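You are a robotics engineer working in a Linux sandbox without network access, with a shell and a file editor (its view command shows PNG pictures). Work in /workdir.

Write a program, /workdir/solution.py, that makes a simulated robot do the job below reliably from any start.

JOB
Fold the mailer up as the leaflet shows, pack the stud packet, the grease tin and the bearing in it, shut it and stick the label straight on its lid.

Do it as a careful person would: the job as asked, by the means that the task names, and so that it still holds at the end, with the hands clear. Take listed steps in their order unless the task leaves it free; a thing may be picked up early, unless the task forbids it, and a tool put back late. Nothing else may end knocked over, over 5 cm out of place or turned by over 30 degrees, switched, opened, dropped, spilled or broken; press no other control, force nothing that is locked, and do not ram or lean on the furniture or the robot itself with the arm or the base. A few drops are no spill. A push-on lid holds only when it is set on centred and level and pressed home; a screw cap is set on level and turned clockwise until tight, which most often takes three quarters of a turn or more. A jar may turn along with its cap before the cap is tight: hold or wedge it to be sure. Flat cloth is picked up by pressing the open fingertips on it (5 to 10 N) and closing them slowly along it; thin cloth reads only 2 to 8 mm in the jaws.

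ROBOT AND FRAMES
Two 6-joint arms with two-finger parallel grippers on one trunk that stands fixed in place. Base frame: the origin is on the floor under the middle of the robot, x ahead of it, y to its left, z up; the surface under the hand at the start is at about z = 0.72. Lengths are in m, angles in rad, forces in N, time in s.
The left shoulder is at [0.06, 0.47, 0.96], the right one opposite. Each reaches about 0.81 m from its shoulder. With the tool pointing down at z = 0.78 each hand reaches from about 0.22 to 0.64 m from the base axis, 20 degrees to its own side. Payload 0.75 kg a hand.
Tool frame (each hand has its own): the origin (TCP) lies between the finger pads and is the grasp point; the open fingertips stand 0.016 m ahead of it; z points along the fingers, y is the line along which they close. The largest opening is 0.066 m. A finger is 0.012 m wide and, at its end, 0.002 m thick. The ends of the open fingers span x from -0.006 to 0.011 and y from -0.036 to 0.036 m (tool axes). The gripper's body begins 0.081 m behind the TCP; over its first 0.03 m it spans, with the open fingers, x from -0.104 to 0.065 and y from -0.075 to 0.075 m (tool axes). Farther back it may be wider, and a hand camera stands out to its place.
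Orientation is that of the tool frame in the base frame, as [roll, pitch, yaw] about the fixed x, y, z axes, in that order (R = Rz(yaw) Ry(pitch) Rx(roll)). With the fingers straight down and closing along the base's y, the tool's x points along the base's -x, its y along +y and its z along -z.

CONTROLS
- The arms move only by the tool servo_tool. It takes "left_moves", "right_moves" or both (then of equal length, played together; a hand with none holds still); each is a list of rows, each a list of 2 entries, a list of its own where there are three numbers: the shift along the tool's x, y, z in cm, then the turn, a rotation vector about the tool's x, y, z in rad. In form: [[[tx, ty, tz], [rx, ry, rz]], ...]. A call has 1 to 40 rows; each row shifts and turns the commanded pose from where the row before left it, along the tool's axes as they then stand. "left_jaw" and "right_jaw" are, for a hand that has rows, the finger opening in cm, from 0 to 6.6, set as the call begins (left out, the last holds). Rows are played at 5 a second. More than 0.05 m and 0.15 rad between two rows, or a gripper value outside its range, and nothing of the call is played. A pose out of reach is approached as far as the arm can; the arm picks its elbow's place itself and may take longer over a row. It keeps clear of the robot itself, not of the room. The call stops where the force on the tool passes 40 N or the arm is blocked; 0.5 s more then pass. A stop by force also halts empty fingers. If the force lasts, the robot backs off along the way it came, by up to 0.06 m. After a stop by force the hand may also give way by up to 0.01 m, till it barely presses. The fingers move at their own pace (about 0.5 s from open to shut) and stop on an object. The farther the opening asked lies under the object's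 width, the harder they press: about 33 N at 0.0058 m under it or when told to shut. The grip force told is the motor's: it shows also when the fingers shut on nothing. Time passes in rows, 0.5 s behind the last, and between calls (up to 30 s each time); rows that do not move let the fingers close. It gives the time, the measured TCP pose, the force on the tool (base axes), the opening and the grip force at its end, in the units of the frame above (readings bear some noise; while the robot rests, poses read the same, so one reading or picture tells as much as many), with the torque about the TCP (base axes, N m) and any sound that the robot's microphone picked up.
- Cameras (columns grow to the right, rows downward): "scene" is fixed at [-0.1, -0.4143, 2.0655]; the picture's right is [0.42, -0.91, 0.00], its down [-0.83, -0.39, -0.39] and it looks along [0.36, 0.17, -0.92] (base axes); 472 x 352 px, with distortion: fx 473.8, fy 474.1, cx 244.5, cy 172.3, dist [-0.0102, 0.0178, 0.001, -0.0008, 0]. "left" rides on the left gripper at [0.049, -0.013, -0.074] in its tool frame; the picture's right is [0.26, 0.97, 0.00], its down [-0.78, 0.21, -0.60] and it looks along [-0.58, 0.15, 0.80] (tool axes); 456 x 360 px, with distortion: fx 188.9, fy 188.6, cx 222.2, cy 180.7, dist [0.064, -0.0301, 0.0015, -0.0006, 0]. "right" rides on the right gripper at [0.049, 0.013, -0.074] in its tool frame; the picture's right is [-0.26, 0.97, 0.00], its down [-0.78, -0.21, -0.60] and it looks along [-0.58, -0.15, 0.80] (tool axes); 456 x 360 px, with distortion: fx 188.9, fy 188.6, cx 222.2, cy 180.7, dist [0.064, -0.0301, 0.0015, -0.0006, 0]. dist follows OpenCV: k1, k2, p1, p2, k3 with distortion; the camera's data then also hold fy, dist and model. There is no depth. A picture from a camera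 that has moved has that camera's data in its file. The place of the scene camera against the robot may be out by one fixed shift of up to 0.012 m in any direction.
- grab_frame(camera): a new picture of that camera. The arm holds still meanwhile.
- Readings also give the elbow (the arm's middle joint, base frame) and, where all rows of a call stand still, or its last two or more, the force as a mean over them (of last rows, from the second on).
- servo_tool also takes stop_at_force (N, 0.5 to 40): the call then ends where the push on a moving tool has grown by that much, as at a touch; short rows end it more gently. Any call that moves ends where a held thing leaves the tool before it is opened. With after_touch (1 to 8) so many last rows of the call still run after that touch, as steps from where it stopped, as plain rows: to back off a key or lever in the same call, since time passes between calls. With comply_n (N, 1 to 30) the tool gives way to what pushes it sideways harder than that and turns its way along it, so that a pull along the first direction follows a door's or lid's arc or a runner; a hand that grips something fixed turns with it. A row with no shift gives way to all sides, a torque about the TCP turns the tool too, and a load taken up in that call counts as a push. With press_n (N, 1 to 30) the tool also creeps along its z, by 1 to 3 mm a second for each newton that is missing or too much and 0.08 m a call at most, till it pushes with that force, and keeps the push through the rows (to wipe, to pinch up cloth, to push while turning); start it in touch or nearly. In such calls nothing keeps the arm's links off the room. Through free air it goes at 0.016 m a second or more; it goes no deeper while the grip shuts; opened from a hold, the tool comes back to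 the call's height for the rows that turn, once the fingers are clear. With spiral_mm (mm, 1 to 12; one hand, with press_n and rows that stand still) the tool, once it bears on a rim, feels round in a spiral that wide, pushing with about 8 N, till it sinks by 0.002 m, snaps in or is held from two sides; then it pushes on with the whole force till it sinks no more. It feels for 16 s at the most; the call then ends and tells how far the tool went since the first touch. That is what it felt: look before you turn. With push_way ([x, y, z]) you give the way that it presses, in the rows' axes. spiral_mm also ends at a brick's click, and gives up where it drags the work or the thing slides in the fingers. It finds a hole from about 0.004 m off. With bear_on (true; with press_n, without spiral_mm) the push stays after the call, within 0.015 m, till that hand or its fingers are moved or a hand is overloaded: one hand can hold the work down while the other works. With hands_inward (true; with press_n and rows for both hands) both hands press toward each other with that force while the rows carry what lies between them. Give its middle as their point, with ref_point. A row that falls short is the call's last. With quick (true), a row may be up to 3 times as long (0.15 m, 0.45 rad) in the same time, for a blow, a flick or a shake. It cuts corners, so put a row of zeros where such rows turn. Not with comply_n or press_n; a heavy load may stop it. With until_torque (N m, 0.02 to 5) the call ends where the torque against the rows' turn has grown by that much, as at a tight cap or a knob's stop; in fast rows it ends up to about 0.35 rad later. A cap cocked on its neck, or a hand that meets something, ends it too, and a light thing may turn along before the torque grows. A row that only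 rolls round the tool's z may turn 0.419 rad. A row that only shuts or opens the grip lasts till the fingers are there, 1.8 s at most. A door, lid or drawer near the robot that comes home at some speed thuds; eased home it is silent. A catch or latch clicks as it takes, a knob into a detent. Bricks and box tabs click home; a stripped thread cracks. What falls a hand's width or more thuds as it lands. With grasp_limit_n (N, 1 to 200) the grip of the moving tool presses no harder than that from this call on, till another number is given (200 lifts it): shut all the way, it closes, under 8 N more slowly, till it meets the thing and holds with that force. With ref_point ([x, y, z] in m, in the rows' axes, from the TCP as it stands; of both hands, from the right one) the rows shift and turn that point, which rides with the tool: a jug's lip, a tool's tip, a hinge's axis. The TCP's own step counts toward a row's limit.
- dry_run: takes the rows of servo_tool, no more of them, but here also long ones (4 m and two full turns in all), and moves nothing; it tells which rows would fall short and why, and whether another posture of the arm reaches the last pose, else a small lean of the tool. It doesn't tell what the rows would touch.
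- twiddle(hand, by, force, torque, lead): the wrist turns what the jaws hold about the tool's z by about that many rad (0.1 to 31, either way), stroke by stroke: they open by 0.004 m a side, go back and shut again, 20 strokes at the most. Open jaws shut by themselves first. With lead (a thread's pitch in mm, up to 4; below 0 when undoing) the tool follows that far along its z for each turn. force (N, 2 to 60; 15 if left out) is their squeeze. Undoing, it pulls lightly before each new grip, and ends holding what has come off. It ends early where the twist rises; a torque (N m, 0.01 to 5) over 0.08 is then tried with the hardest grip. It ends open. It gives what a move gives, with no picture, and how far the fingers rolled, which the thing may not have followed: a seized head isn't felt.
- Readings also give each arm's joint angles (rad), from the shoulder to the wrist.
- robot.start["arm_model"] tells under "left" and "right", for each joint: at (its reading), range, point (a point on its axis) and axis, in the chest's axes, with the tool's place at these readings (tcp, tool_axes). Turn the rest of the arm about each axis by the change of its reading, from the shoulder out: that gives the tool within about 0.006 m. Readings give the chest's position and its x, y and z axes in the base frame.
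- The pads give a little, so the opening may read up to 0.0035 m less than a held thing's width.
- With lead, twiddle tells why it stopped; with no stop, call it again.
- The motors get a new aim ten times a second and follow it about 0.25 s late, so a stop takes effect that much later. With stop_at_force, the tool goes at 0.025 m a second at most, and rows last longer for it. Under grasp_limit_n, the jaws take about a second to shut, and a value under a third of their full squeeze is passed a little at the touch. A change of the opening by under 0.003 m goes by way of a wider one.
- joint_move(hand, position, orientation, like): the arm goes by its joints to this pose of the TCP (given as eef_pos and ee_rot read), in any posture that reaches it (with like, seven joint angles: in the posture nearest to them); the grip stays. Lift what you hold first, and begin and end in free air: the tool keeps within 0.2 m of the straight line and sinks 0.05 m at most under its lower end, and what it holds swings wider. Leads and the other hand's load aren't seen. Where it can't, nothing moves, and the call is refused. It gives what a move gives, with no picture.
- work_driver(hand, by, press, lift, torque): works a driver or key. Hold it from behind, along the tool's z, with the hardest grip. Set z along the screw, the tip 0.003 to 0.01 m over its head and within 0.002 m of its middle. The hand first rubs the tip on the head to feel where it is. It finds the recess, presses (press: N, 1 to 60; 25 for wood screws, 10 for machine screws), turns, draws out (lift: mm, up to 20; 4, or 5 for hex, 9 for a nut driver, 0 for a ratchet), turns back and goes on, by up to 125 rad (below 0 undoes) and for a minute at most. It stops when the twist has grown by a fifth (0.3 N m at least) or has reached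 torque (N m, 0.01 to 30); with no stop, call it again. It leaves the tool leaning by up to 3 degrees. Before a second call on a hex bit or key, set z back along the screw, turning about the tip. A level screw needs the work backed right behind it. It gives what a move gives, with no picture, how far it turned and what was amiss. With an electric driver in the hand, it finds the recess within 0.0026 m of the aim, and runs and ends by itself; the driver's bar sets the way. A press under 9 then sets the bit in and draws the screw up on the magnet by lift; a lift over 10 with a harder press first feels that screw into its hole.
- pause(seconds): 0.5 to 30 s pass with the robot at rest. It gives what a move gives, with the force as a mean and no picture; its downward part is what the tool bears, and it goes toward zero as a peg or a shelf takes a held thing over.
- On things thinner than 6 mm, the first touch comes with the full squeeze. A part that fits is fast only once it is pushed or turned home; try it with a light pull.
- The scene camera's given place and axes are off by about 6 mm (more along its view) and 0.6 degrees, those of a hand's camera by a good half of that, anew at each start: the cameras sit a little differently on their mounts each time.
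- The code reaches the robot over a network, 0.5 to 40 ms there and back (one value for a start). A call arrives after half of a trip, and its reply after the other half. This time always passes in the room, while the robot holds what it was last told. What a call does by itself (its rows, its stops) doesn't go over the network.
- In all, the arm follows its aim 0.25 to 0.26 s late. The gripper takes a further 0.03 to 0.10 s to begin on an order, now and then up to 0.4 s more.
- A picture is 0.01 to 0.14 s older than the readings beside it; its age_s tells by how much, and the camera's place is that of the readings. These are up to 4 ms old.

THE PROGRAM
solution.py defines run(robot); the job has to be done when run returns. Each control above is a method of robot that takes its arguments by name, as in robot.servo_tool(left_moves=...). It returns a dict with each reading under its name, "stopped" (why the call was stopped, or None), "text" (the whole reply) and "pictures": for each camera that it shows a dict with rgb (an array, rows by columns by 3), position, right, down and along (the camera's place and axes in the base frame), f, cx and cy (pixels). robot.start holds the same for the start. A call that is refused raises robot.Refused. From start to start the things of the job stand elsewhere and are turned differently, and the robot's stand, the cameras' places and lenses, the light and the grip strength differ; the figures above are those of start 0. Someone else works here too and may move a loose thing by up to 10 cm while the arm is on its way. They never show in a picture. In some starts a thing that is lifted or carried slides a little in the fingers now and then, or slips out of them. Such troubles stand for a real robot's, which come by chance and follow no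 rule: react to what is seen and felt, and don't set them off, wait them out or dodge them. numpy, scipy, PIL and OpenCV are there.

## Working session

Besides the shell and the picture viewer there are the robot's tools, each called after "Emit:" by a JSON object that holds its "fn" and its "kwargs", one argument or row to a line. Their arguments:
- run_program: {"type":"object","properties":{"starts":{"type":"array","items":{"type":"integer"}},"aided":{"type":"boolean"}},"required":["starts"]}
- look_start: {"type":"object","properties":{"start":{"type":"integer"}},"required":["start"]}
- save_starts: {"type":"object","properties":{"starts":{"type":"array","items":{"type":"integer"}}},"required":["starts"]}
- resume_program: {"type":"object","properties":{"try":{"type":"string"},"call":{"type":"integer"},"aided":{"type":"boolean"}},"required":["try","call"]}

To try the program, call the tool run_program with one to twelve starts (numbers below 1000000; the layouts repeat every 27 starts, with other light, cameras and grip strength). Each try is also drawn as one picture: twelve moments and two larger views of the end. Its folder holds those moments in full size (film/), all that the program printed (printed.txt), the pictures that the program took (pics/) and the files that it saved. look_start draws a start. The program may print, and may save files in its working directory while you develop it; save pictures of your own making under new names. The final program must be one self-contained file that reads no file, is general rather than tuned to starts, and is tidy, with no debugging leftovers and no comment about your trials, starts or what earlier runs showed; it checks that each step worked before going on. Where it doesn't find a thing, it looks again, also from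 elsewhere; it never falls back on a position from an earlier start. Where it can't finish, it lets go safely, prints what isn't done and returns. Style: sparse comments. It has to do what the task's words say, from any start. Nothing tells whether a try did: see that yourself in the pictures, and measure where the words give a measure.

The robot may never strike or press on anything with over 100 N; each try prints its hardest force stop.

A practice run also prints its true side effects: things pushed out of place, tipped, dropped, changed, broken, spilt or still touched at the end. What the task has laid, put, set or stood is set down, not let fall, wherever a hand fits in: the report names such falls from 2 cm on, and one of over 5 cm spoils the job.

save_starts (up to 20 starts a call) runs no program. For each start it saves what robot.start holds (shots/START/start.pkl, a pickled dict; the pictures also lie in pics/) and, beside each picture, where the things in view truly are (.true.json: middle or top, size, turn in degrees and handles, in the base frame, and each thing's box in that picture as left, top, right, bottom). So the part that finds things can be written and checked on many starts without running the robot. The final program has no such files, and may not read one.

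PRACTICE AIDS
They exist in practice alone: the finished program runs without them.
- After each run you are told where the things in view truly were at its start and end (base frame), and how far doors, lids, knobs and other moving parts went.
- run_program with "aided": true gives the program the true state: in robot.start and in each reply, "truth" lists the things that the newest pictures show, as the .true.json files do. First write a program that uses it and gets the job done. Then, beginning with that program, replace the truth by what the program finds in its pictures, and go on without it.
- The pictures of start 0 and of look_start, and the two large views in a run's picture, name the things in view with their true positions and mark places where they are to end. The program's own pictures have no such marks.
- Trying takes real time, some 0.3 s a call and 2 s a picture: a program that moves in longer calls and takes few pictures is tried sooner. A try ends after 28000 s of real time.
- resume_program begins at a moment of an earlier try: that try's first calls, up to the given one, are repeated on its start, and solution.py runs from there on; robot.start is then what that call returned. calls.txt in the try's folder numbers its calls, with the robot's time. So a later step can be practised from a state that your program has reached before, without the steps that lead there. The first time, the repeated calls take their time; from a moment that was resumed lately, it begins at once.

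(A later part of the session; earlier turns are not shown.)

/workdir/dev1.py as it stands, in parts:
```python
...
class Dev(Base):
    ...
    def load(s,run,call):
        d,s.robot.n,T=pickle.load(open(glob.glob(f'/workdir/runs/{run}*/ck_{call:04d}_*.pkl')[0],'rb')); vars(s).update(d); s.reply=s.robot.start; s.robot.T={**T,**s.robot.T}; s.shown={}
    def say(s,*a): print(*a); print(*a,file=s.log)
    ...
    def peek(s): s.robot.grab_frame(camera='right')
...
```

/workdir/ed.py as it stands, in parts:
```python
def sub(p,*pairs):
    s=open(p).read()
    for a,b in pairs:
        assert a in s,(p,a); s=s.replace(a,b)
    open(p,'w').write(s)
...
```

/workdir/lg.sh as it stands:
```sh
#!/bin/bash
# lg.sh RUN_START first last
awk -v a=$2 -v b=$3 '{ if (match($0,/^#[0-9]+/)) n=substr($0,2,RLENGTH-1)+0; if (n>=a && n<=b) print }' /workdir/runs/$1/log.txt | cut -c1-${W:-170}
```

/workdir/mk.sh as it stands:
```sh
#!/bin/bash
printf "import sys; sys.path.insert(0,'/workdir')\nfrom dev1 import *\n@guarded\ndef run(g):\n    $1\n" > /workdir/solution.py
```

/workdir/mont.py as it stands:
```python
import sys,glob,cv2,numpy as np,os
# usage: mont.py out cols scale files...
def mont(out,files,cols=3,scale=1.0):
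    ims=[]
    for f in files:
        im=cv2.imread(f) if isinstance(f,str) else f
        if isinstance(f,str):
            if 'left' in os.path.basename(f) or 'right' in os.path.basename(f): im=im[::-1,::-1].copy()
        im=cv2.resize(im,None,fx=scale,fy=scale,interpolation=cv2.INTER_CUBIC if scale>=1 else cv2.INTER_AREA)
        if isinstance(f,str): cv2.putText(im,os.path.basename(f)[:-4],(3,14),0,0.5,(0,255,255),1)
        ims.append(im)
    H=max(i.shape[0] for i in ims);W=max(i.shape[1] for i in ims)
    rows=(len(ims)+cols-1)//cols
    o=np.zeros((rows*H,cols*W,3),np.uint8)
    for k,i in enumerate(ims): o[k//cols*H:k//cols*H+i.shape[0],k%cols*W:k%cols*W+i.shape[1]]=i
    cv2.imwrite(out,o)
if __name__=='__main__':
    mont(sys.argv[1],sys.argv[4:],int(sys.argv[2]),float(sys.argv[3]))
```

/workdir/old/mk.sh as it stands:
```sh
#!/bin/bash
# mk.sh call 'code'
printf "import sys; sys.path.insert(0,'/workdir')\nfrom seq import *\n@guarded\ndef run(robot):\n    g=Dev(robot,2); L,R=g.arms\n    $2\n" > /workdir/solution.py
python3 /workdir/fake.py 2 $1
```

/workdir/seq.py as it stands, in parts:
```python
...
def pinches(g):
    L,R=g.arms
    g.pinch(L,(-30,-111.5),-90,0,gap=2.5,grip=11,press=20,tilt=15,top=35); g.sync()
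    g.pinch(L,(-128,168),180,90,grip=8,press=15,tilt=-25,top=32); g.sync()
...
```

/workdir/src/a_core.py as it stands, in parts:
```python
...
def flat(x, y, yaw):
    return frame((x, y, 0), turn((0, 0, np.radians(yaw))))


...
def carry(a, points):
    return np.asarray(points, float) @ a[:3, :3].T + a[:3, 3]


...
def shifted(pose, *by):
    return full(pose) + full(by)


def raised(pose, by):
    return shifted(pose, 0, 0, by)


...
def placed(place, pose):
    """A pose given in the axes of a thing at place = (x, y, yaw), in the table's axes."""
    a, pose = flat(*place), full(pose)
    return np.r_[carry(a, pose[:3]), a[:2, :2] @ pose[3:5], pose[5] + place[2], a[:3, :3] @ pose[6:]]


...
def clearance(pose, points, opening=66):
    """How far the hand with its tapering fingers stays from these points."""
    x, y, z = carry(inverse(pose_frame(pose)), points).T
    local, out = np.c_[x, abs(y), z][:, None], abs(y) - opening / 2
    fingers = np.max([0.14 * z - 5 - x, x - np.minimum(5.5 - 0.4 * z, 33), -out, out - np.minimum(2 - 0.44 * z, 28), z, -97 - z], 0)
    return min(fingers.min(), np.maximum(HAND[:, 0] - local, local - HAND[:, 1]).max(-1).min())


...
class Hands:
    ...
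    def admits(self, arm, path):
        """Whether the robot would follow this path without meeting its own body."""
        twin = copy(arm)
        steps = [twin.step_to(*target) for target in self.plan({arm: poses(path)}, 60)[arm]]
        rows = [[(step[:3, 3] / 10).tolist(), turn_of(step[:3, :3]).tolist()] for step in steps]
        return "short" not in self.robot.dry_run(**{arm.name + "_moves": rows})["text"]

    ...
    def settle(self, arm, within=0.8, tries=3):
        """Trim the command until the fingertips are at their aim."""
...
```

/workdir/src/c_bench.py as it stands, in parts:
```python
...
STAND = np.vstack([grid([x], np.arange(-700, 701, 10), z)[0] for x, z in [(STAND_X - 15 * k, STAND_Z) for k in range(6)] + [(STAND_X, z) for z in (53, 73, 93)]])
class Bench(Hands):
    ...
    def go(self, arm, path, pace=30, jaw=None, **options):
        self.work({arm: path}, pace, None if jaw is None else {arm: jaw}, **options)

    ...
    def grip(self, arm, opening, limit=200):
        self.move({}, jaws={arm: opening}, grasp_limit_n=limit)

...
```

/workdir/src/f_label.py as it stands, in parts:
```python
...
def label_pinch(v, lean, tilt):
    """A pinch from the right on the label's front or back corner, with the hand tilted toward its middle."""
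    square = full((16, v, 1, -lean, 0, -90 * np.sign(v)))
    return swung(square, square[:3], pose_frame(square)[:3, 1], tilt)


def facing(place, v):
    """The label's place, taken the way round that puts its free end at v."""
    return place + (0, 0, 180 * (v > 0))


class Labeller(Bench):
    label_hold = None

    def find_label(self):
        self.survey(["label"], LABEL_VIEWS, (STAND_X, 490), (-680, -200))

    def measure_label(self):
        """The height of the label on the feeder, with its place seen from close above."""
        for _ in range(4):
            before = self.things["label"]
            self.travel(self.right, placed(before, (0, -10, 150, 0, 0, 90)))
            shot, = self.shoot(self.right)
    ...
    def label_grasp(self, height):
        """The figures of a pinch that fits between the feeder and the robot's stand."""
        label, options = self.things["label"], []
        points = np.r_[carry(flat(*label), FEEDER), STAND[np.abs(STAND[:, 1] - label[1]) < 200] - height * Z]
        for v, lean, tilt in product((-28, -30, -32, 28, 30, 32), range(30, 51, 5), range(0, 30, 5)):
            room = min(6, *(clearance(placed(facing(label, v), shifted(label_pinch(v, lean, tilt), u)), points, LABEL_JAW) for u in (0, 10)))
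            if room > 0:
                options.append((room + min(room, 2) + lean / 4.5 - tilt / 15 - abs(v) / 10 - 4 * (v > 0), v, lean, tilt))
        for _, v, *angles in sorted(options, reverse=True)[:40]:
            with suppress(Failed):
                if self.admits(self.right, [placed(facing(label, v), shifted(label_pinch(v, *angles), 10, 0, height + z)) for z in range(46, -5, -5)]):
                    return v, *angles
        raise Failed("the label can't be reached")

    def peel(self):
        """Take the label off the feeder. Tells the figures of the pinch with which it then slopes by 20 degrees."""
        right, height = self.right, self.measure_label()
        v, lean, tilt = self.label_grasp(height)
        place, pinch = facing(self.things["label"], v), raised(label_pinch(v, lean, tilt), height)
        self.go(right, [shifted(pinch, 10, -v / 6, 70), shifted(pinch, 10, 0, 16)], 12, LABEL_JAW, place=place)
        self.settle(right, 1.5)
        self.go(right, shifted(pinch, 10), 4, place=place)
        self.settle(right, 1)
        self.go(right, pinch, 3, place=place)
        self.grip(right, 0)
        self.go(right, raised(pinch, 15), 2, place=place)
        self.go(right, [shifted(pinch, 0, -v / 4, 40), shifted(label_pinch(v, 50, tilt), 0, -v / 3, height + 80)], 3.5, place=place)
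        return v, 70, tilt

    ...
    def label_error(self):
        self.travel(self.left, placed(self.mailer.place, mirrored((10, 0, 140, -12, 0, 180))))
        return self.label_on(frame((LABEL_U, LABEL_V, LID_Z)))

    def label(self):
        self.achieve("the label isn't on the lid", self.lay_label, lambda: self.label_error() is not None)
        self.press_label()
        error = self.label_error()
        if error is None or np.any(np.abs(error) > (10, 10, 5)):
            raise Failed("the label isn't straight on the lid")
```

View /workdir/v/a.png

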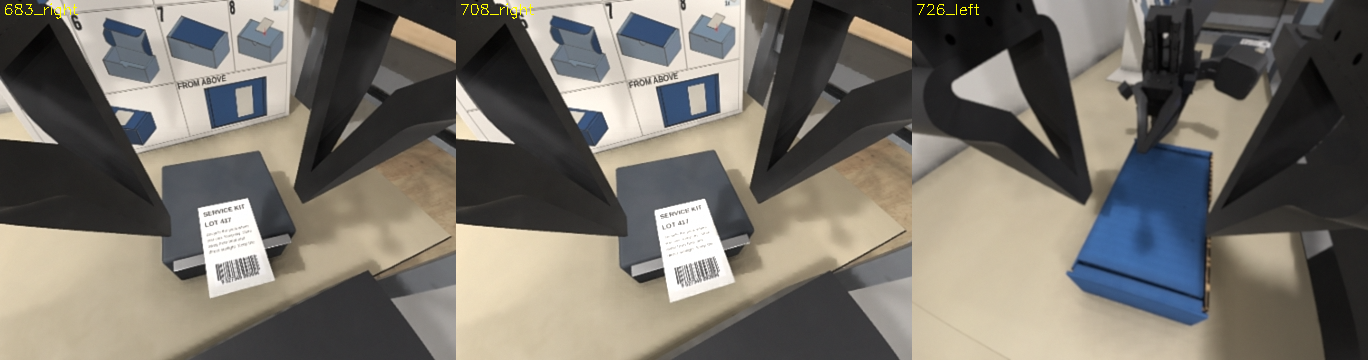

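Emit:
{"fn": "run_program", "kwargs": {
  "starts": [89,90,95,84],
  "aided": true
}}

```text
start 89: the program ran to its end; ended at 1213 s after 673 calls; force stops 0; side effects: none; picture: runs/101_start89/film.png
truly, at the start (base frame, m): mailer middle [0.261, -0.126, 0.721], turned -96.0 degrees; stud packet middle [0.537, 0.092, 0.728], turned -168.0 degrees; mailer inside top [0.265, -0.127, 0.723], turned -96.0 degrees; grease tin middle [0.477, 0.227, 0.728], turned -127.0 degrees; bearing middle [0.232, 0.26, 0.728], turned 16.0 degrees; label middle [0.352, -0.443, 0.795], turned -72.0 degrees; mailer left inner wall middle [0.28, 0.058, 0.721], turned to -0.0 degrees (shut 90.0, open 0.0); mailer left wall top middle [0.277, 0.026, 0.721], turned to -0.0 degrees (shut 90.0, open 0.0); mailer left back ear middle [0.352, -0.028, 0.721], turned to 0.0 degrees (shut 90.0, open 0.0); mailer left lid wing middle [0.433, -0.045, 0.721], turned to 0.0 degrees (shut 90.0, open 0.0); mailer left outer wall middle [0.273, -0.008, 0.721], turned to -0.0 degrees (shut 90.0, open 0.0); mailer back wall middle [0.342, -0.135, 0.721], turned to -0.0 degrees (shut 90.0, open 0.0); mailer right back ear middle [0.329, -0.242, 0.721], turned to 0.0 degrees (shut 90.0, open 0.0); mailer lid middle [0.422, -0.144, 0.721], turned to -0.0 degrees (shut 90.0, open 0.0); mailer left front ear middle [0.192, -0.011, 0.721], turned to -0.0 degrees (shut 90.0, open 0.0); mailer right outer wall middle [0.248, -0.245, 0.721], turned to -0.0 degrees (shut 90.0, open 0.0)
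truly, at the end (base frame, m): label middle [0.348, 0.031, 0.782], turned -89.0 degrees; mailer right wall top middle [0.349, -0.033, 0.783], turned to 89.4 degrees (shut 90.0, open 0.0); mailer left wall top middle [0.347, 0.138, 0.782], turned to 90.6 degrees (shut 90.0, open 0.0); mailer right outer wall middle [0.349, -0.036, 0.752], turned to 89.5 degrees (shut 90.0, open 0.0); mailer left outer wall middle [0.347, 0.141, 0.752], turned to 89.5 degrees (shut 90.0, open 0.0); mailer right inner wall middle [0.349, -0.029, 0.753], turned to 89.9 degrees (shut 90.0, open 0.0); mailer right lid wing middle [0.351, -0.023, 0.758], turned to 93.4 degrees (shut 90.0, open 0.0); mailer left lid wing middle [0.348, 0.128, 0.758], turned to 93.3 degrees (shut 90.0, open 0.0); mailer left inner wall middle [0.347, 0.134, 0.753], turned to 88.7 degrees (shut 90.0, open 0.0); mailer lid middle [0.348, 0.053, 0.78], turned to 91.4 degrees (shut 90.0, open 0.0); mailer back wall middle [0.399, 0.053, 0.752], turned to 91.2 degrees (shut 90.0, open 0.0); mailer front wall middle [0.296, 0.052, 0.752], turned to 88.8 degrees (shut 90.0, open 0.0); spacer bush middle [0.358, 0.5, 0.731], turned -90.0 degrees; label feeder middle [0.395, -0.429, 0.757], turned -73.0 degrees; punch plate middle [0.258, 0.51, 0.746], turned -90.0 degrees; spacer bush middle [0.358, 0.57, 0.731], turned -90.0 degrees
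truly, parts that move: mailer left inner wall turns from 90 (shut) to 0 (open) degrees: -0 at the start, -0 to 108.1 on the way, 88.7 at the end; mailer left wall top turns from 90 (shut) to 0 (open) degrees: -0 at the start, -0.5 to 94.6 on the way, 90.6 at the end; mailer left back ear turns from 90 (shut) to 0 (open) degrees: 0 at the start, -3.8 to 159.5 on the way, 89.5 at the end; mailer left lid wing turns from 90 (shut) to 0 (open) degrees: 0 at the start, -17.3 to 172 on the way, 93.3 at the end; mailer left outer wall turns from 90 (shut) to 0 (open) degrees: -0 at the start, -0.3 to 90.5 on the way, 89.5 at the end; mailer back wall turns from 90 (shut) to 0 (open) degrees: -0 at the start, -0 to 91.3 on the way, 91.2 at the end; mailer right back ear turns from 90 (shut) to 0 (open) degrees: 0 at the start, -3.8 to 158.6 on the way, 89.5 at the end; mailer lid turns from 90 (shut) to 0 (open) degrees: -0 at the start, -3.2 to 91.5 on the way, 91.4 at the end

start 90: the program ran to its end; ended at 1210 s after 665 calls; force stops 0; side effects: none; picture: runs/101_start90/film.png
truly, at the start (base frame, m): mailer middle [0.283, -0.18, 0.721], turned -84.0 degrees; stud packet middle [0.425, 0.023, 0.728], turned -99.0 degrees; mailer inside top [0.287, -0.18, 0.723], turned -84.0 degrees; grease tin middle [0.339, 0.132, 0.728], turned 145.0 degrees; bearing middle [0.504, 0.061, 0.728], turned 37.0 degrees; label middle [0.357, -0.501, 0.795], turned -96.0 degrees; mailer left inner wall middle [0.265, 0.005, 0.721], turned to -0.0 degrees (shut 90.0, open 0.0); mailer left wall top middle [0.268, -0.028, 0.721], turned to -0.0 degrees (shut 90.0, open 0.0); mailer left back ear middle [0.353, -0.065, 0.721], turned to 0.0 degrees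 (shut 90.0, open 0.0); mailer left outer wall middle [0.272, -0.062, 0.721], turned to -0.0 degrees (shut 90.0, open 0.0); mailer left lid wing middle [0.435, -0.065, 0.721], turned to 0.0 degrees (shut 90.0, open 0.0); label feeder middle [0.402, -0.505, 0.757], turned -96.0 degrees; leaflet middle [0.569, -0.597, 0.863], turned -88.0 degrees; mailer left front ear middle [0.193, -0.081, 0.721], turned to -0.0 degrees (shut 90.0, open 0.0); mailer right back ear middle [0.374, -0.279, 0.721], turned to 0.0 degrees (shut 90.0, open 0.0); mailer right lid wing middle [0.455, -0.263, 0.721], turned to 0.0 degrees (shut 90.0, open 0.0)
truly, at the end (base frame, m): label middle [0.352, 0.027, 0.782], turned -86.0 degrees; mailer left wall top middle [0.34, 0.134, 0.782], turned to 92.2 degrees (shut 90.0, open 0.0); mailer right wall top middle [0.354, -0.036, 0.782], turned to 94.7 degrees (shut 90.0, open 0.0); mailer left outer wall middle [0.34, 0.137, 0.752], turned to 89.6 degrees (shut 90.0, open 0.0); mailer right outer wall middle [0.354, -0.039, 0.752], turned to 89.6 degrees (shut 90.0, open 0.0); mailer left lid wing middle [0.342, 0.124, 0.758], turned to 95.0 degrees (shut 90.0, open 0.0); mailer left inner wall middle [0.34, 0.13, 0.753], turned to 87.1 degrees (shut 90.0, open 0.0); mailer right lid wing middle [0.354, -0.026, 0.758], turned to 94.9 degrees (shut 90.0, open 0.0); mailer right inner wall middle [0.354, -0.032, 0.752], turned to 84.6 degrees (shut 90.0, open 0.0); mailer lid middle [0.347, 0.049, 0.78], turned to 91.4 degrees (shut 90.0, open 0.0); spacer bush middle [0.308, 0.4, 0.731], turned -90.0 degrees; mailer back wall middle [0.398, 0.053, 0.752], turned to 91.2 degrees (shut 90.0, open 0.0); mailer front wall middle [0.295, 0.045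, 0.752], turned to 88.6 degrees (shut 90.0, open 0.0); punch plate middle [0.208, 0.41, 0.746], turned -90.0 degrees; spacer bush middle [0.308, 0.47, 0.731], turned -90.0 degrees; label feeder middle [0.402, -0.505, 0.757], turned -96.0 degrees
truly, parts that move: mailer left inner wall turns from 90 (shut) to 0 (open) degrees: -0 at the start, -0 to 109.3 on the way, 87.1 at the end; mailer left wall top turns from 90 (shut) to 0 (open) degrees: -0 at the start, -0.5 to 98.3 on the way, 92.2 at the end; mailer left back ear turns from 90 (shut) to 0 (open) degrees: 0 at the start, -5 to 163.7 on the way, 89.5 at the end; mailer left outer wall turns from 90 (shut) to 0 (open) degrees: -0 at the start, -0.2 to 90.6 on the way, 89.6 at the end; mailer left lid wing turns from 90 (shut) to 0 (open) degrees: 0 at the start, -14.8 to 172 on the way, 95 at the end; mailer left front ear turns from 90 (shut) to 0 (open) degrees: -0 at the start, -14.4 to 172 on the way, 89.4 at the end; mailer right back ear turns from 90 (shut) to 0 (open) degrees: 0 at the start, -5 to 155.1 on the way, 89.5 at the end; mailer right lid wing turns from 90 (shut) to 0 (open) degrees: 0 at the start, -4.4 to 172 on the way, 94.9 at the end

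start 95: the program ran to its end; ended at 1247 s after 688 calls; force stops 0; side effects: none; picture: runs/101_start95/film.png
truly, at the start (base frame, m): mailer middle [0.318, -0.216, 0.721], turned -79.0 degrees; stud packet middle [0.334, 0.094, 0.728], turned 142.0 degrees; mailer inside top [0.322, -0.216, 0.723], turned -79.0 degrees; bearing middle [0.427, 0.039, 0.728], turned 144.0 degrees; label middle [0.236, -0.539, 0.795], turned -98.0 degrees; mailer right back ear middle [0.418, -0.306, 0.721], turned to 0.0 degrees (shut 90.0, open 0.0); mailer right outer wall middle [0.341, -0.333, 0.721], turned to -0.0 degrees (shut 90.0, open 0.0); mailer right wall top middle [0.348, -0.366, 0.721], turned to -0.0 degrees (shut 90.0, open 0.0); mailer right inner wall middle [0.354, -0.399, 0.721], turned to -0.0 degrees (shut 90.0, open 0.0); mailer back wall middle [0.399, -0.201, 0.721], turned to -0.0 degrees (shut 90.0, open 0.0); mailer right lid wing middle [0.497, -0.282, 0.721], turned to 0.0 degrees (shut 90.0, open 0.0); mailer right front ear middle [0.26, -0.338, 0.721], turned to -0.0 degrees (shut 90.0, open 0.0); mailer lid middle [0.477, -0.185, 0.721], turned to -0.0 degrees (shut 90.0, open 0.0); mailer front wall middle [0.238, -0.232, 0.721], turned to 0.0 degrees (shut 90.0, open 0.0); leaflet middle [0.535, -0.544, 0.863], turned -89.0 degrees; mailer left inner wall middle [0.282, -0.034, 0.721], turned to -0.0 degrees (shut 90.0, open 0.0)
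truly, at the end (base frame, m): label middle [0.236, -0.539, 0.795], turned -98.0 degrees; mailer lid middle [0.349, 0.049, 0.78], turned to 91.6 degrees (shut 90.0, open 0.0); mailer left wall top middle [0.349, 0.134, 0.783], turned to 87.7 degrees (shut 90.0, open 0.0); mailer tuck flap middle [0.299, 0.049, 0.751], turned to 87.9 degrees (shut 90.0, open 0.0); mailer right wall top middle [0.347, -0.036, 0.782], turned to 94.6 degrees (shut 90.0, open 0.0); mailer front wall middle [0.296, 0.049, 0.752], turned to 89.1 degrees (shut 90.0, open 0.0); mailer left lid wing middle [0.351, 0.124, 0.758], turned to 93.7 degrees (shut 90.0, open 0.0); mailer back wall middle [0.399, 0.048, 0.752], turned to 91.0 degrees (shut 90.0, open 0.0); mailer left inner wall middle [0.349, 0.13, 0.753], turned to 91.6 degrees (shut 90.0, open 0.0); mailer left outer wall middle [0.349, 0.137, 0.752], turned to 89.5 degrees (shut 90.0, open 0.0); mailer right inner wall middle [0.347, -0.033, 0.752], turned to 84.7 degrees (shut 90.0, open 0.0); mailer right outer wall middle [0.347, -0.04, 0.752], turned to 89.6 degrees (shut 90.0, open 0.0); label feeder middle [0.281, -0.546, 0.757], turned -98.0 degrees; leaflet middle [0.535, -0.544, 0.863], turned -89.0 degrees; staking punch middle [0.443, 0.386, 0.757], turned -90.0 degrees; staking punch middle [0.443, 0.432, 0.757], turned -90.0 degrees
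truly, parts that move: mailer right back ear turns from 90 (shut) to 0 (open) degrees: 0 at the start, -4.4 to 158.2 on the way, 89.5 at the end; mailer right outer wall turns from 90 (shut) to 0 (open) degrees: -0 at the start, -3.9 to 90.5 on the way, 89.6 at the end; mailer right wall top turns from 90 (shut) to 0 (open) degrees: -0 at the start, -1 to 98 on the way, 94.6 at the end; mailer right inner wall turns from 90 (shut) to 0 (open) degrees: -0 at the start, -0 to 109.3 on the way, 84.7 at the end; mailer back wall turns from 90 (shut) to 0 (open) degrees: -0 at the start, -0.1 to 91.3 on the way, 91 at the end; mailer right lid wing turns from 90 (shut) to 0 (open) degrees: 0 at the start, -9.3 to 172 on the way, 94.7 at the end; mailer right front ear turns from 90 (shut) to 0 (open) degrees: -0 at the start, -13.6 to 172 on the way, 89.4 at the end; mailer lid turns from 90 (shut) to 0 (open) degrees: -0 at the start, -3.1 to 91.7 on the way, 91.6 at the end

start 84: the program ran to its end; ended at 1275 s after 708 calls; force stops 0; side effects: none; picture: runs/101_start84/film.png
truly, at the start (base frame, m): mailer middle [0.33, -0.152, 0.721], turned -88.0 degrees; stud packet middle [0.259, 0.191, 0.728], turned -110.0 degrees; mailer inside top [0.334, -0.152, 0.723], turned -88.0 degrees; grease tin middle [0.545, 0.089, 0.728], turned 156.0 degrees; bearing middle [0.472, 0.043, 0.728], turned 2.0 degrees; label middle [0.25, -0.481, 0.795], turned -111.0 degrees; mailer left inner wall middle [0.325, 0.034, 0.721], turned to -0.0 degrees (shut 90.0, open 0.0); mailer right wall top middle [0.335, -0.305, 0.721], turned to -0.0 degrees (shut 90.0, open 0.0); mailer right outer wall middle [0.334, -0.271, 0.721], turned to -0.0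 degrees (shut 90.0, open 0.0); mailer left wall top middle [0.326, 0.001, 0.721], turned to -0.0 degrees (shut 90.0, open 0.0); mailer right inner wall middle [0.336, -0.338, 0.721], turned to -0.0 degrees (shut 90.0, open 0.0); mailer left outer wall middle [0.327, -0.033, 0.721], turned to -0.0 degrees (shut 90.0, open 0.0); mailer right back ear middle [0.414, -0.257, 0.721], turned to 0.0 degrees (shut 90.0, open 0.0); mailer right front ear middle [0.253, -0.262, 0.721], turned to -0.0 degrees (shut 90.0, open 0.0); mailer left back ear middle [0.408, -0.042, 0.721], turned to 0.0 degrees (shut 90.0, open 0.0); mailer left front ear middle [0.246, -0.047, 0.721], turned to -0.0 degrees (shut 90.0, open 0.0)
truly, at the end (base frame, m): label middle [0.347, 0.029, 0.782], turned 95.0 degrees; mailer left wall top middle [0.34, 0.135, 0.782], turned to 91.2 degrees (shut 90.0, open 0.0); mailer right wall top middle [0.351, -0.035, 0.782], turned to 90.9 degrees (shut 90.0, open 0.0); mailer right outer wall middle [0.351, -0.038, 0.752], turned to 89.5 degrees (shut 90.0, open 0.0); mailer left outer wall middle [0.34, 0.139, 0.752], turned to 89.5 degrees (shut 90.0, open 0.0); mailer right inner wall middle [0.351, -0.031, 0.753], turned to 88.4 degrees (shut 90.0, open 0.0); mailer right lid wing middle [0.352, -0.025, 0.758], turned to 94.5 degrees (shut 90.0, open 0.0); mailer left inner wall middle [0.341, 0.132, 0.753], turned to 88.1 degrees (shut 90.0, open 0.0); mailer left lid wing middle [0.342, 0.125, 0.758], turned to 94.8 degrees (shut 90.0, open 0.0); mailer lid middle [0.346, 0.05, 0.78], turned to 91.5 degrees (shut 90.0, open 0.0); mailer back wall middle [0.397, 0.054, 0.752], turned to 91.2 degrees (shut 90.0, open 0.0); mailer front wall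 middle [0.294, 0.047, 0.752], turned to 88.5 degrees (shut 90.0, open 0.0); spacer bush middle [0.358, 0.5, 0.731], turned -90.0 degrees; punch plate middle [0.258, 0.51, 0.746], turned -90.0 degrees; spacer bush middle [0.358, 0.57, 0.731], turned -90.0 degrees; label feeder middle [0.291, -0.499, 0.757], turned -111.0 degrees
truly, parts that move: mailer left inner wall turns from 90 (shut) to 0 (open) degrees: -0 at the start, -0 to 109.7 on the way, 88.1 at the end; mailer right wall top turns from 90 (shut) to 0 (open) degrees: -0 at the start, -0.6 to 97.9 on the way, 90.9 at the end; mailer right outer wall turns from 90 (shut) to 0 (open) degrees: -0 at the start, -1.1 to 90.5 on the way, 89.5 at the end; mailer left wall top turns from 90 (shut) to 0 (open) degrees: -0 at the start, -0.4 to 95.8 on the way, 91.2 at the end; mailer right inner wall turns from 90 (shut) to 0 (open) degrees: -0 at the start, -0 to 109.4 on the way, 88.4 at the end; mailer left outer wall turns from 90 (shut) to 0 (open) degrees: -0 at the start, -0.3 to 90.7 on the way, 89.5 at the end; mailer right back ear turns from 90 (shut) to 0 (open) degrees: 0 at the start, -5.2 to 158.7 on the way, 89.5 at the end; mailer right front ear turns from 90 (shut) to 0 (open) degrees: -0 at the start, -12.6 to 172 on the way, 89.5 at the end
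```

```bash
cd /workdir && tail -12 runs/101_start95/out.txt | cut -c1-220; grep -n "^ck" runs/101_start95/log.txt | tail -2; W=200 ./lg.sh 101_start95 606 640; echo; tail -9 runs/101_start84/out.txt | cut -c1-200
```

```text
look#602 t1108 (0.98) (347 49 -91) e(0 -1 0) l 89? tf 83?
label#623 None la(590 -102 75 -7) [0.795, 0.796]
RECOVER#623 Failed("the label isn't in the fingers") ['lay_label:86']
label#635 None la(590 -102 75 -7) [0.795, 0.796]
label#653 None la(590 -102 75 -7) [0.795, 0.796]
RECOVER#653 Failed("the label isn't in the fingers") ['lay_label:86']
label#665 None la(590 -102 75 -7) [0.795, 0.796]
  !#677 arm can: row 1 (row 1: the arm would meet the robot's body; short by 0.003 m and 0.017 rad)
right joints allow a turn about the tool's z of: [0.873, 0
RECOVER#677 Failed('a hand fell short of its aim') ['lay_label:78', 'peel:65']
label#688 None la(590 -102 75 -7) [0.795, 0.796]
EXC Failed("the label isn't on the lid") [('run', 5), ('label', 110), ('achieve', 183)]
554:ck 588 look
566:ck 602 look
#607 R(557 -130 93) e(4 1 0) F(-1 2 4) o18 M(-1 0 0) 
#608 R(557 -130 93) e(1 1 -1) F(2 -2 1) o18 M(-1 0 0) 
#609 R(557 -130 77) e(-1 4 0) F(0 0 3) o18 M(-1 0 0) 
#610 R(557 -130 77) e(-1 3 0) F(-1 4 -4) o18 M(-1 0 0) 
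#611 R(557 -130 77) e(-1 2 1) F(0 6 -3) o18 M(-1 0 0) 
#612 R(557 -130 77) e(-1 2 1) F(-1 5 -1) o18 M(-1 0 0) 
#613 R(567 -131 77) e(-5 6 2) F(-7 7 -2) o18 M(-1 0 0) 
#614 R(567 -131 77) e(-5 6 2) F(-6 6 0) M(-1 0 0) 
#615 R(567 -131 92) e(-1 3 1) F(-1 5 -4) M(-1 0 0) 
#616 R(568 -121 157) e(-1 1 2) F(1 -1 -2) M(-1 0 0) 
#617 R(205 29 172) e(2 1 3) F(2 -4 1) M(-1 0 0) 
#618 L(-60 0 130) e(1 2 1) F(-4 -3 0) R(35 29 86) e(2 2 4) F(4 -3 3) M(-1 0 0) 
#619 R(35 29 86) e(-1 1 1) F(3 -2 3) M(-1 0 0) 
#620 R(35 29 86) e(-2 -1 0) F(-2 4 -3) M(-1 0 0) 
#621 R(35 29 86) e(-1 -2 0) F(-3 2 -3) M(-1 0 0) 
#622 L(-60 0 130) e(1 2 1) F(-4 -3 0) M(-1 0 0) 
label#623 None la(590 -102 75 -7) [0.795, 0.796]
RECOVER#623 Failed("the label isn't in the fingers") ['lay_label:86']
#624 L(-60 0 130) e(1 2 1) F(-3 -3 0) M(-1 0 0) 
#625 R(35 29 86) e(0 -1 0) F(-2 2 -3) o14 M(-1 0 0) 
#626 L(-65 0 180) e(1 3 0) F(0 1 -2) M(-1 0 0) 
#627 L(-65 0 230) e(1 3 -1) F(2 0 -2) M(-1 0 0) 
#628 M(-1 0 0) 
#629 R(82 29 103) e(2 2 2) F(-3 3 -4) o14 M(-1 0 0) 
#630 R(82 29 153) e(4 1 2) F(-2 3 -4) o14 M(-1 0 0) 
#631 M(-1 0 0) 
#632 R(349 -13 200) e(-1 1 1) F(-1 3 -1) o14 M(-1 0 0) 
#633 L(-10 0 140) e(-2 2 -2) F(-2 -1 2) M(-1 0 0) 
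#634 L(-10 0 140) e(-2 2 -2) F(1 0 2) M(-1 0 0) 
label#635 None la(590 -102 75 -7) [0.795, 0.796]
#636 R(585 -113 150) e(2 1 3) F(0 1 2) M(-1 0 0) 
#637 R(585 -113 150) e(2 1 3) F(0 -1 2) M(-1 0 0) 
notice label (237 -536 -96) (2 2 2) (0.84)
#640 R(557 -130 93) e(-1 -1 0) F(-1 1 2) o18 M(-1 0 0) 

  packed bearing True st(-29 4 11 269) gr(29 28 11 133) be(21 -19 11 48)
look#597 t1081 (0.96) (391 53 -90) e(1 -1 0) bw 91? l 19? tf 64?
look#638 t1142 (0.95) (389 52 -90) e(-1 -1 0) l 88? tf 90?
look#652 t1174 (0.97) (345 50 -86) e(0 -1 0) l 88? tf 90?
label#671 [-1.  -1.4  1. ] la(20 -2 76 182)t24 [0.784, 0.808]
label#683 [1.4 1.2 0.4] la(22 -1 62 181)t3 [0.78, 0.784]
label#704 [1.2 1.  0.4] la(21 0 62 181)t3 [0.78, 0.784]
look#708 t1275 (0.98) (345 51 -86) e(0 -1 0)
DONE
```

```bash
cd /workdir && grep -n -i "label" src/b_sight.py | head -20; W=200 ./lg.sh 101_start95 641 646;  W=200 ./lg.sh 101_start95 666 677; for r in 076_start14 073_start14; do grep -B14 -m1 "^label#" runs/$r/log.txt | cut -c1-120 | head -9; done; cat > solution.py <<'P'
import sys; sys.path.insert(0,'/workdir')
from dev1 import *
@guarded
def run(g):
    g.load('101_start95',602); R=g.right
    h=g.measure_label(); label=g.things['label']; g.say(h,label)
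    points = np.r_[carry(flat(*label), FEEDER), STAND[np.abs(STAND[:, 1] - label[1]) < 200] - h * Z]
    for v in (-30,30):
      for lean in range(30,56,5):
        o=[]
        for tilt in range(0,40,5):
            room = min(9, *(clearance(placed(facing(label, v), shifted(label_pinch(v, lean, tilt), u)), points, LABEL_JAW) for u in (0, 10)))
            ok='.'
            if room>0:
                for m in (0,5,10,20):
                    try:
                        if not g.admits(R,[shifted(placed(facing(label, v), shifted(label_pinch(v, lean,tilt), u, 0, h + z)),-m) for u,z in [(10,z) for z in range(46,-5,-10)]+[(0,0)]]): break
                    except Failed: ok='F' if ok=='.' else ok; break
                    ok=str(m)
            o.append(f'{room:3.0f}/{ok:2}')
        g.say(v,lean,*o)
    v,lean,tilt=g.label_grasp(h); g.say(v,lean,tilt)
    place, pinch = facing(label, v), raised(label_pinch(v, lean, tilt), h)
    g.go(R, [shifted(pinch, 10, -v / 6, 70), shifted(pinch, 10, 0, 16)], 12, LABEL_JAW, place=place); g.peek()
    g.go(R, shifted(pinch, 10), 4, place=place); g.settle(R,1); g.peek()
    g.go(R, pinch, 3, place=place); g.peek(); g.robot.grab_frame(camera='scene'); g.say(R.q*100,R.aim_q*100,R.limits.T*100)
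P
```

```text
290:    "label": lambda u, v: [(paper, patch(u, v, 25, 37.5), patch(u, v + 20, 75, 70)), (slate, patch(u, v - 35, 50, 43), patch(u, v - 12, 25, 25))],
291:    "peeled label": lambda u, v: [(white, patch(u, v, 25, 37.5), patch(u, v, 36, 52))],
293:YAWS = {"stud packet": range(0, 360, 4), "label": range(-270, 90, 6), "peeled label": range(-30, 31, 3)}
315:def fit_label(shot, place, plane):
316:    """The label's place and height over a plane by its outline, and the share of that outline which was seen."""
#641 R(557 -130 77) e(-1 2 0) F(-1 3 5) o18 M(-1 0 0) 
#642 R(557 -130 77) e(-1 2 0) F(-2 5 -3) o18 M(-1 0 0) 
#643 R(557 -130 77) e(0 1 -1) F(-2 7 6) o18 M(-1 0 0) 
#644 R(557 -130 77) e(0 2 0) F(0 6 -6) o18 M(-1 0 0) 
#645 R(567 -132 77) e(-5 6 0) F(-6 8 -3) o18 M(-1 0 0) 
#646 R(567 -132 77) e(-3 5 0) F(-6 6 -2) M(-1 0 0) 
#666 R(585 -114 150) e(2 2 2) F(-1 2 2) M(-1 0 0) 
#667 R(585 -114 150) e(2 2 2) F(-1 0 1) M(-1 0 0) 
notice label (237 -536 -96) (2 2 2) (0.84)
#670 R(557 -130 93) e(1 0 -1) F(0 1 2) o18 M(-1 0 0) 
#671 R(557 -130 77) e(0 2 -1) F(1 3 4) o18 M(-1 0 0) 
#672 R(557 -130 77) e(-1 2 0) F(-1 3 -3) o18 M(-1 0 0) 
#673 R(557 -130 77) e(-1 1 0) F(-2 5 2) o18 M(-1 0 0) 
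#674 R(557 -130 77) e(-1 1 0) F(-3 6 3) o18 M(-1 0 0) 
#675 R(567 -132 77) e(-6 6 -1) F(-7 8 -2) o18 M(-1 0 0) 
#676 R(567 -132 77) e(-6 6 -1) F(-6 5 -3) M(-1 0 0) 
#677 R(567 -132 92) e(-5 6 -16) F(-6 5 -3) M(-1 0 0) 
  !#677 arm can: row 1 (row 1: the arm would meet the robot's body; short by 0.003 m and 0.017 rad)
right joints allow a turn about the tool's z of: [0.873, 0
RECOVER#677 Failed('a hand fell short of its aim') ['lay_label:78', 'peel:65']
#607 R(612 -172 77) e(0 1 -2) F(-2 -2 2) o17 M(0 0 0) 
#608 R(612 -172 77) e(-1 1 -1) F(1 2 -2) o17 M(0 0 0) 
#609 R(612 -172 77) e(0 -1 1) F(2 2 -2) o17 M(0 0 0) 
#610 R(612 -172 77) e(0 -1 0) F(-1 -1 0) o17 M(0 0 0) 
#611 R(602 -171 77) e(0 1 0) F(2 0 -3) o17 M(0 0 0) 
#612 R(602 -171 77) e(0 0 4) F(3 0 7) M(0 0 0) 
#613 R(602 -171 92) e(-1 -1 0) F(2 2 -3) M(0 0 0) 
#614 R(604 -161 157) e(0 -1 -1) F(1 0 -3) M(0 0 0) 
#615 R(205 -33 172) e(-1 -1 -2) F(1 -2 2) M(0 0 0) 
```

Emit:
{"fn": "resume_program", "kwargs": {
  "try": "101_start95",
  "call": 602,
  "aided": true
}}

```text
start 95: the program ran to its end; ended at 1133 s after 174 calls; force stops 0; side effects: none; picture: runs/102_start95/film.png
truly, at the start (base frame, m): mailer middle [0.318, -0.216, 0.721], turned -79.0 degrees; stud packet middle [0.334, 0.094, 0.728], turned 142.0 degrees; mailer inside top [0.322, -0.216, 0.723], turned -79.0 degrees; bearing middle [0.427, 0.039, 0.728], turned 144.0 degrees; label middle [0.236, -0.539, 0.795], turned -98.0 degrees; mailer right back ear middle [0.418, -0.306, 0.721], turned to 0.0 degrees (shut 90.0, open 0.0); mailer right outer wall middle [0.341, -0.333, 0.721], turned to -0.0 degrees (shut 90.0, open 0.0); mailer right wall top middle [0.348, -0.366, 0.721], turned to -0.0 degrees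 (shut 90.0, open 0.0); mailer right inner wall middle [0.354, -0.399, 0.721], turned to -0.0 degrees (shut 90.0, open 0.0); mailer back wall middle [0.399, -0.201, 0.721], turned to -0.0 degrees (shut 90.0, open 0.0); mailer right lid wing middle [0.497, -0.282, 0.721], turned to 0.0 degrees (shut 90.0, open 0.0); mailer right front ear middle [0.26, -0.338, 0.721], turned to -0.0 degrees (shut 90.0, open 0.0); mailer lid middle [0.477, -0.185, 0.721], turned to -0.0 degrees (shut 90.0, open 0.0); mailer front wall middle [0.238, -0.232, 0.721], turned to 0.0 degrees (shut 90.0, open 0.0); leaflet middle [0.535, -0.544, 0.863], turned -89.0 degrees; mailer left inner wall middle [0.282, -0.034, 0.721], turned to -0.0 degrees (shut 90.0, open 0.0)
truly, at the end (base frame, m): mailer middle [0.348, 0.049, 0.721], turned -91.0 degrees; stud packet middle [0.348, 0.08, 0.731], turned -3.0 degrees; mailer inside top [0.352, 0.049, 0.723], turned -91.0 degrees; bearing middle [0.327, 0.028, 0.731], turned 113.0 degrees; label middle [0.236, -0.539, 0.795], turned -98.0 degrees; label feeder middle [0.281, -0.546, 0.757], turned -98.0 degrees; mailer left wall top middle [0.349, 0.134, 0.783], turned to 87.7 degrees (shut 90.0, open 0.0); mailer left outer wall middle [0.349, 0.137, 0.752], turned to 89.5 degrees (shut 90.0, open 0.0); mailer left lid wing middle [0.351, 0.124, 0.758], turned to 93.7 degrees (shut 90.0, open 0.0); mailer left inner wall middle [0.349, 0.13, 0.753], turned to 91.6 degrees (shut 90.0, open 0.0); mailer left back ear middle [0.378, 0.134, 0.75], turned to 89.5 degrees (shut 90.0, open 0.0); staking punch middle [0.443, 0.386, 0.757], turned -90.0 degrees; mailer lid middle [0.349, 0.049, 0.78], turned to 91.6 degrees (shut 90.0, open 0.0);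 mailer back wall middle [0.399, 0.048, 0.752], turned to 91.0 degrees (shut 90.0, open 0.0); staking punch middle [0.443, 0.432, 0.757], turned -90.0 degrees; mailer front wall middle [0.296, 0.049, 0.752], turned to 89.1 degrees (shut 90.0, open 0.0)
truly, parts that move: mailer right back ear turns from 90 (shut) to 0 (open) degrees: 0 at the start, -4.4 to 158.2 on the way, 89.5 at the end; mailer right outer wall turns from 90 (shut) to 0 (open) degrees: -0 at the start, -3.9 to 90.5 on the way, 89.6 at the end; mailer right wall top turns from 90 (shut) to 0 (open) degrees: -0 at the start, -1 to 98 on the way, 94.6 at the end; mailer right inner wall turns from 90 (shut) to 0 (open) degrees: -0 at the start, -0 to 109.3 on the way, 84.7 at the end; mailer back wall turns from 90 (shut) to 0 (open) degrees: -0 at the start, -0.1 to 91.3 on the way, 91 at the end; mailer right lid wing turns from 90 (shut) to 0 (open) degrees: 0 at the start, -9.3 to 172 on the way, 94.7 at the end; mailer right front ear turns from 90 (shut) to 0 (open) degrees: -0 at the start, -13.6 to 172 on the way, 89.4 at the end; mailer lid turns from 90 (shut) to 0 (open) degrees: -0 at the start, -3.1 to 91.7 on the way, 91.6 at the end
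```

```bash
cd /workdir && cat runs/102_start95/out.txt; tail -8 runs/102_start95/log.txt | grep "^#"; python3 mont.py v/a.png 4 0.9 $(ls runs/102_start95/pics/*.png | tail -4)
```

```text
75.96163858185902 [ 237.1 -536.5  -97.8]
-30 30  -7/.   -4/.    1/10   5/10   4/10   3/10   1/10   1/10
-30 35 -10/.   -4/.   -1/.    4/10   3/10   1/10   0/10  -1/. 
-30 40 -10/.   -8/.   -3/.    3/10   2/10   0/10  -1/.   -2/. 
-30 45 -12/.   -9/.   -3/.    1/20   0/10  -1/.   -2/.   -3/. 
-30 50 -12/.  -10/.   -2/.   -0/.   -2/.   -3/.   -4/.   -5/. 
-30 55 -12/.   -9/.   -3/.   -3/.   -4/.   -5/.   -6/.   -7/. 
30 30   9/.    8/5    7/20   5/20   4/20   3/20   1/20   1/20
30 35   9/.    7/5    6/10   4/20   3/20   1/20   0/20  -1/. 
30 40   8/.    6/5    4/10   3/20   2/20   0/20  -1/.   -2/. 
30 45   7/0    5/10   3/20   1/20   0/20  -1/.   -2/.   -3/. 
30 50   0/0    3/10   1/20  -0/.   -2/.   -3/.   -4/.   -5/. 
30 55  -3/.   -0/.   -1/.   -3/.   -4/.   -5/.   -6/.   -7/. 
30 45 0
[ 54.1  22.4 261.  -73.5 104.  131.8] [ 51.2  22.9 262.7 -76.4 103.6 131.1] [[-305.4 -181.5    3.5 -305.4 -183.3 -305.4]
 [ 305.4  122.2  310.7  305.4  219.9  305.4]]
#767 R(557 -130 93) e(4 1 0) F(-1 2 2) o18 M(-1 0 0) 
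#769 R(557 -130 77) e(3 3 0) F(0 3 4) o18 M(-1 0 0) 
#770 R(557 -130 77) e(1 4 0) F(2 3 -3) o18 M(-1 0 0) 
#771 R(557 -130 77) e(0 2 0) F(2 7 3) o18 M(-1 0 0) 
#772 R(557 -130 77) e(-1 0 0) F(2 7 1) o18 M(-1 0 0) 
#774 R(567 -131 77) e(-10 3 0) F(-6 6 0) o18 M(-1 0 0) 
```

View /workdir/v/a.png

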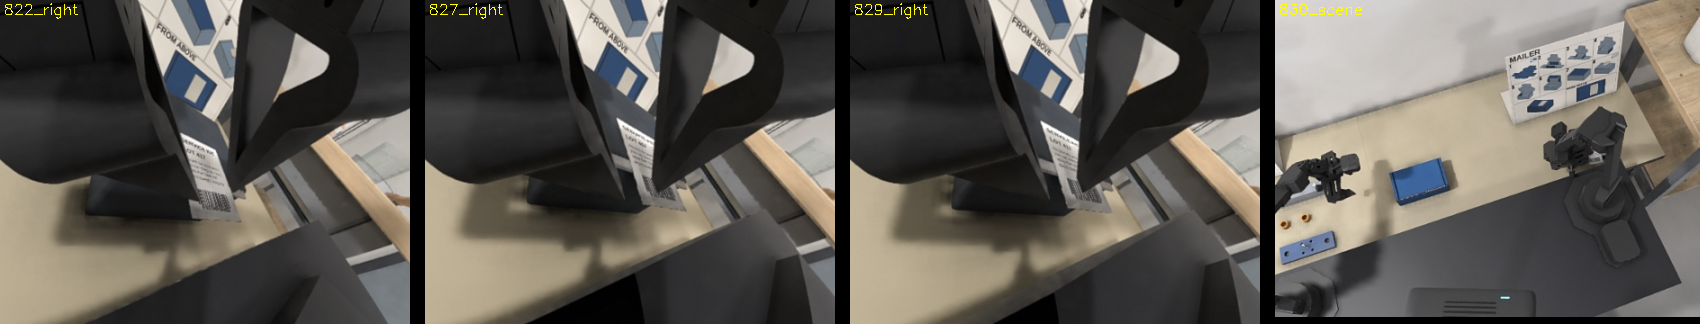

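```bash
cd /workdir && cat ed.py; python3 - <<'P'
from ed import sub
sub('src/f_label.py',
("    label_hold = None\n\n","    label_hold, pinches = None, ()\n\n"),
('''"""The figures of a pinch that fits between the feeder and the robot's stand."""''','''"""The figures of a pinch that fits between the feeder and the robot's body, and is unlike those that have missed."""'''),
("""                options.append((room + min(room, 2) + lean / 4.5 - tilt / 15 - abs(v) / 10 - 4 * (v > 0), v, lean, tilt))
        for _, v, *angles in sorted(options, reverse=True)[:40]:
            with suppress(Failed):
                if self.admits(self.right, [placed(facing(label, v), shifted(label_pinch(v, *angles), 10, 0, height + z)) for z in range(46, -5, -5)]):
                    return v, *angles
""","""                cost = tilt / 15 + abs(v) / 10 + 4 * (v > 0) + 3 * self.pinches.count((v > 0, tilt))
                options.append((cost - room - min(room, 2) - lean / 4.5, v, lean, tilt))
        way = [(10, 0, height + z) for z in range(46, -5, -10)] + [(0, 0, height), (0, 0, height + 15)]
        for margin, (_, v, lean, tilt) in product((10, 5, 0), sorted(options)[:40]):
            with suppress(Failed):
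                if self.admits(self.right, [placed(facing(label, v) - (margin, 0, 0), shifted(label_pinch(v, lean, tilt), *by)) for by in way]):
                    self.pinches += ((v > 0, tilt),)
                    return v, lean, tilt
"""),
("""        self.go(right, pinch, 3, place=place)
        self.grip(right, 0)
""","""        self.go(right, pinch, 3, place=place)
        self.settle(right, 3, 2)
        self.grip(right, 0)
"""),
("lambda: self.label_error() is not None)","lambda: self.label_error() is not None, 5)"))
P
./mk.sh "g.load('101_start95',602); g.label(); g.say(g.pinches); g.look(); g.say('DONE')"
python3 - <<'P'
import cv2,glob,numpy as np
fs=sorted(glob.glob('/workdir/runs/100_start89/film/*.png')); print([f.split('/')[-1] for f in fs])
ims=[cv2.resize(cv2.imread(f)[40:150,110:260],None,fx=2,fy=2,interpolation=cv2.INTER_CUBIC) for f in fs[2:10]]
cv2.imwrite('/workdir/v/a.png',np.vstack([np.hstack(ims[:4]),np.hstack(ims[4:])]))
P
```

```text
def sub(p,*pairs):
    s=open(p).read()
    for a,b in pairs:
        assert a in s,(p,a); s=s.replace(a,b)
    open(p,'w').write(s)
def cut(p,a,b,new):
    s=open(p).read(); i=s.index(a); j=s.index(b,i+1) if b else len(s); open(p,'w').write(s[:i]+new+s[j:])
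['00_0s.png', '01_49s.png', '02_90s.png', '03_147s.png', '04_217s.png', '05_312s.png', '06_494s.png', '07_688s.png', '08_902s.png', '09_1060s.png', '10_1240s.png', '11_1408s.png']
```

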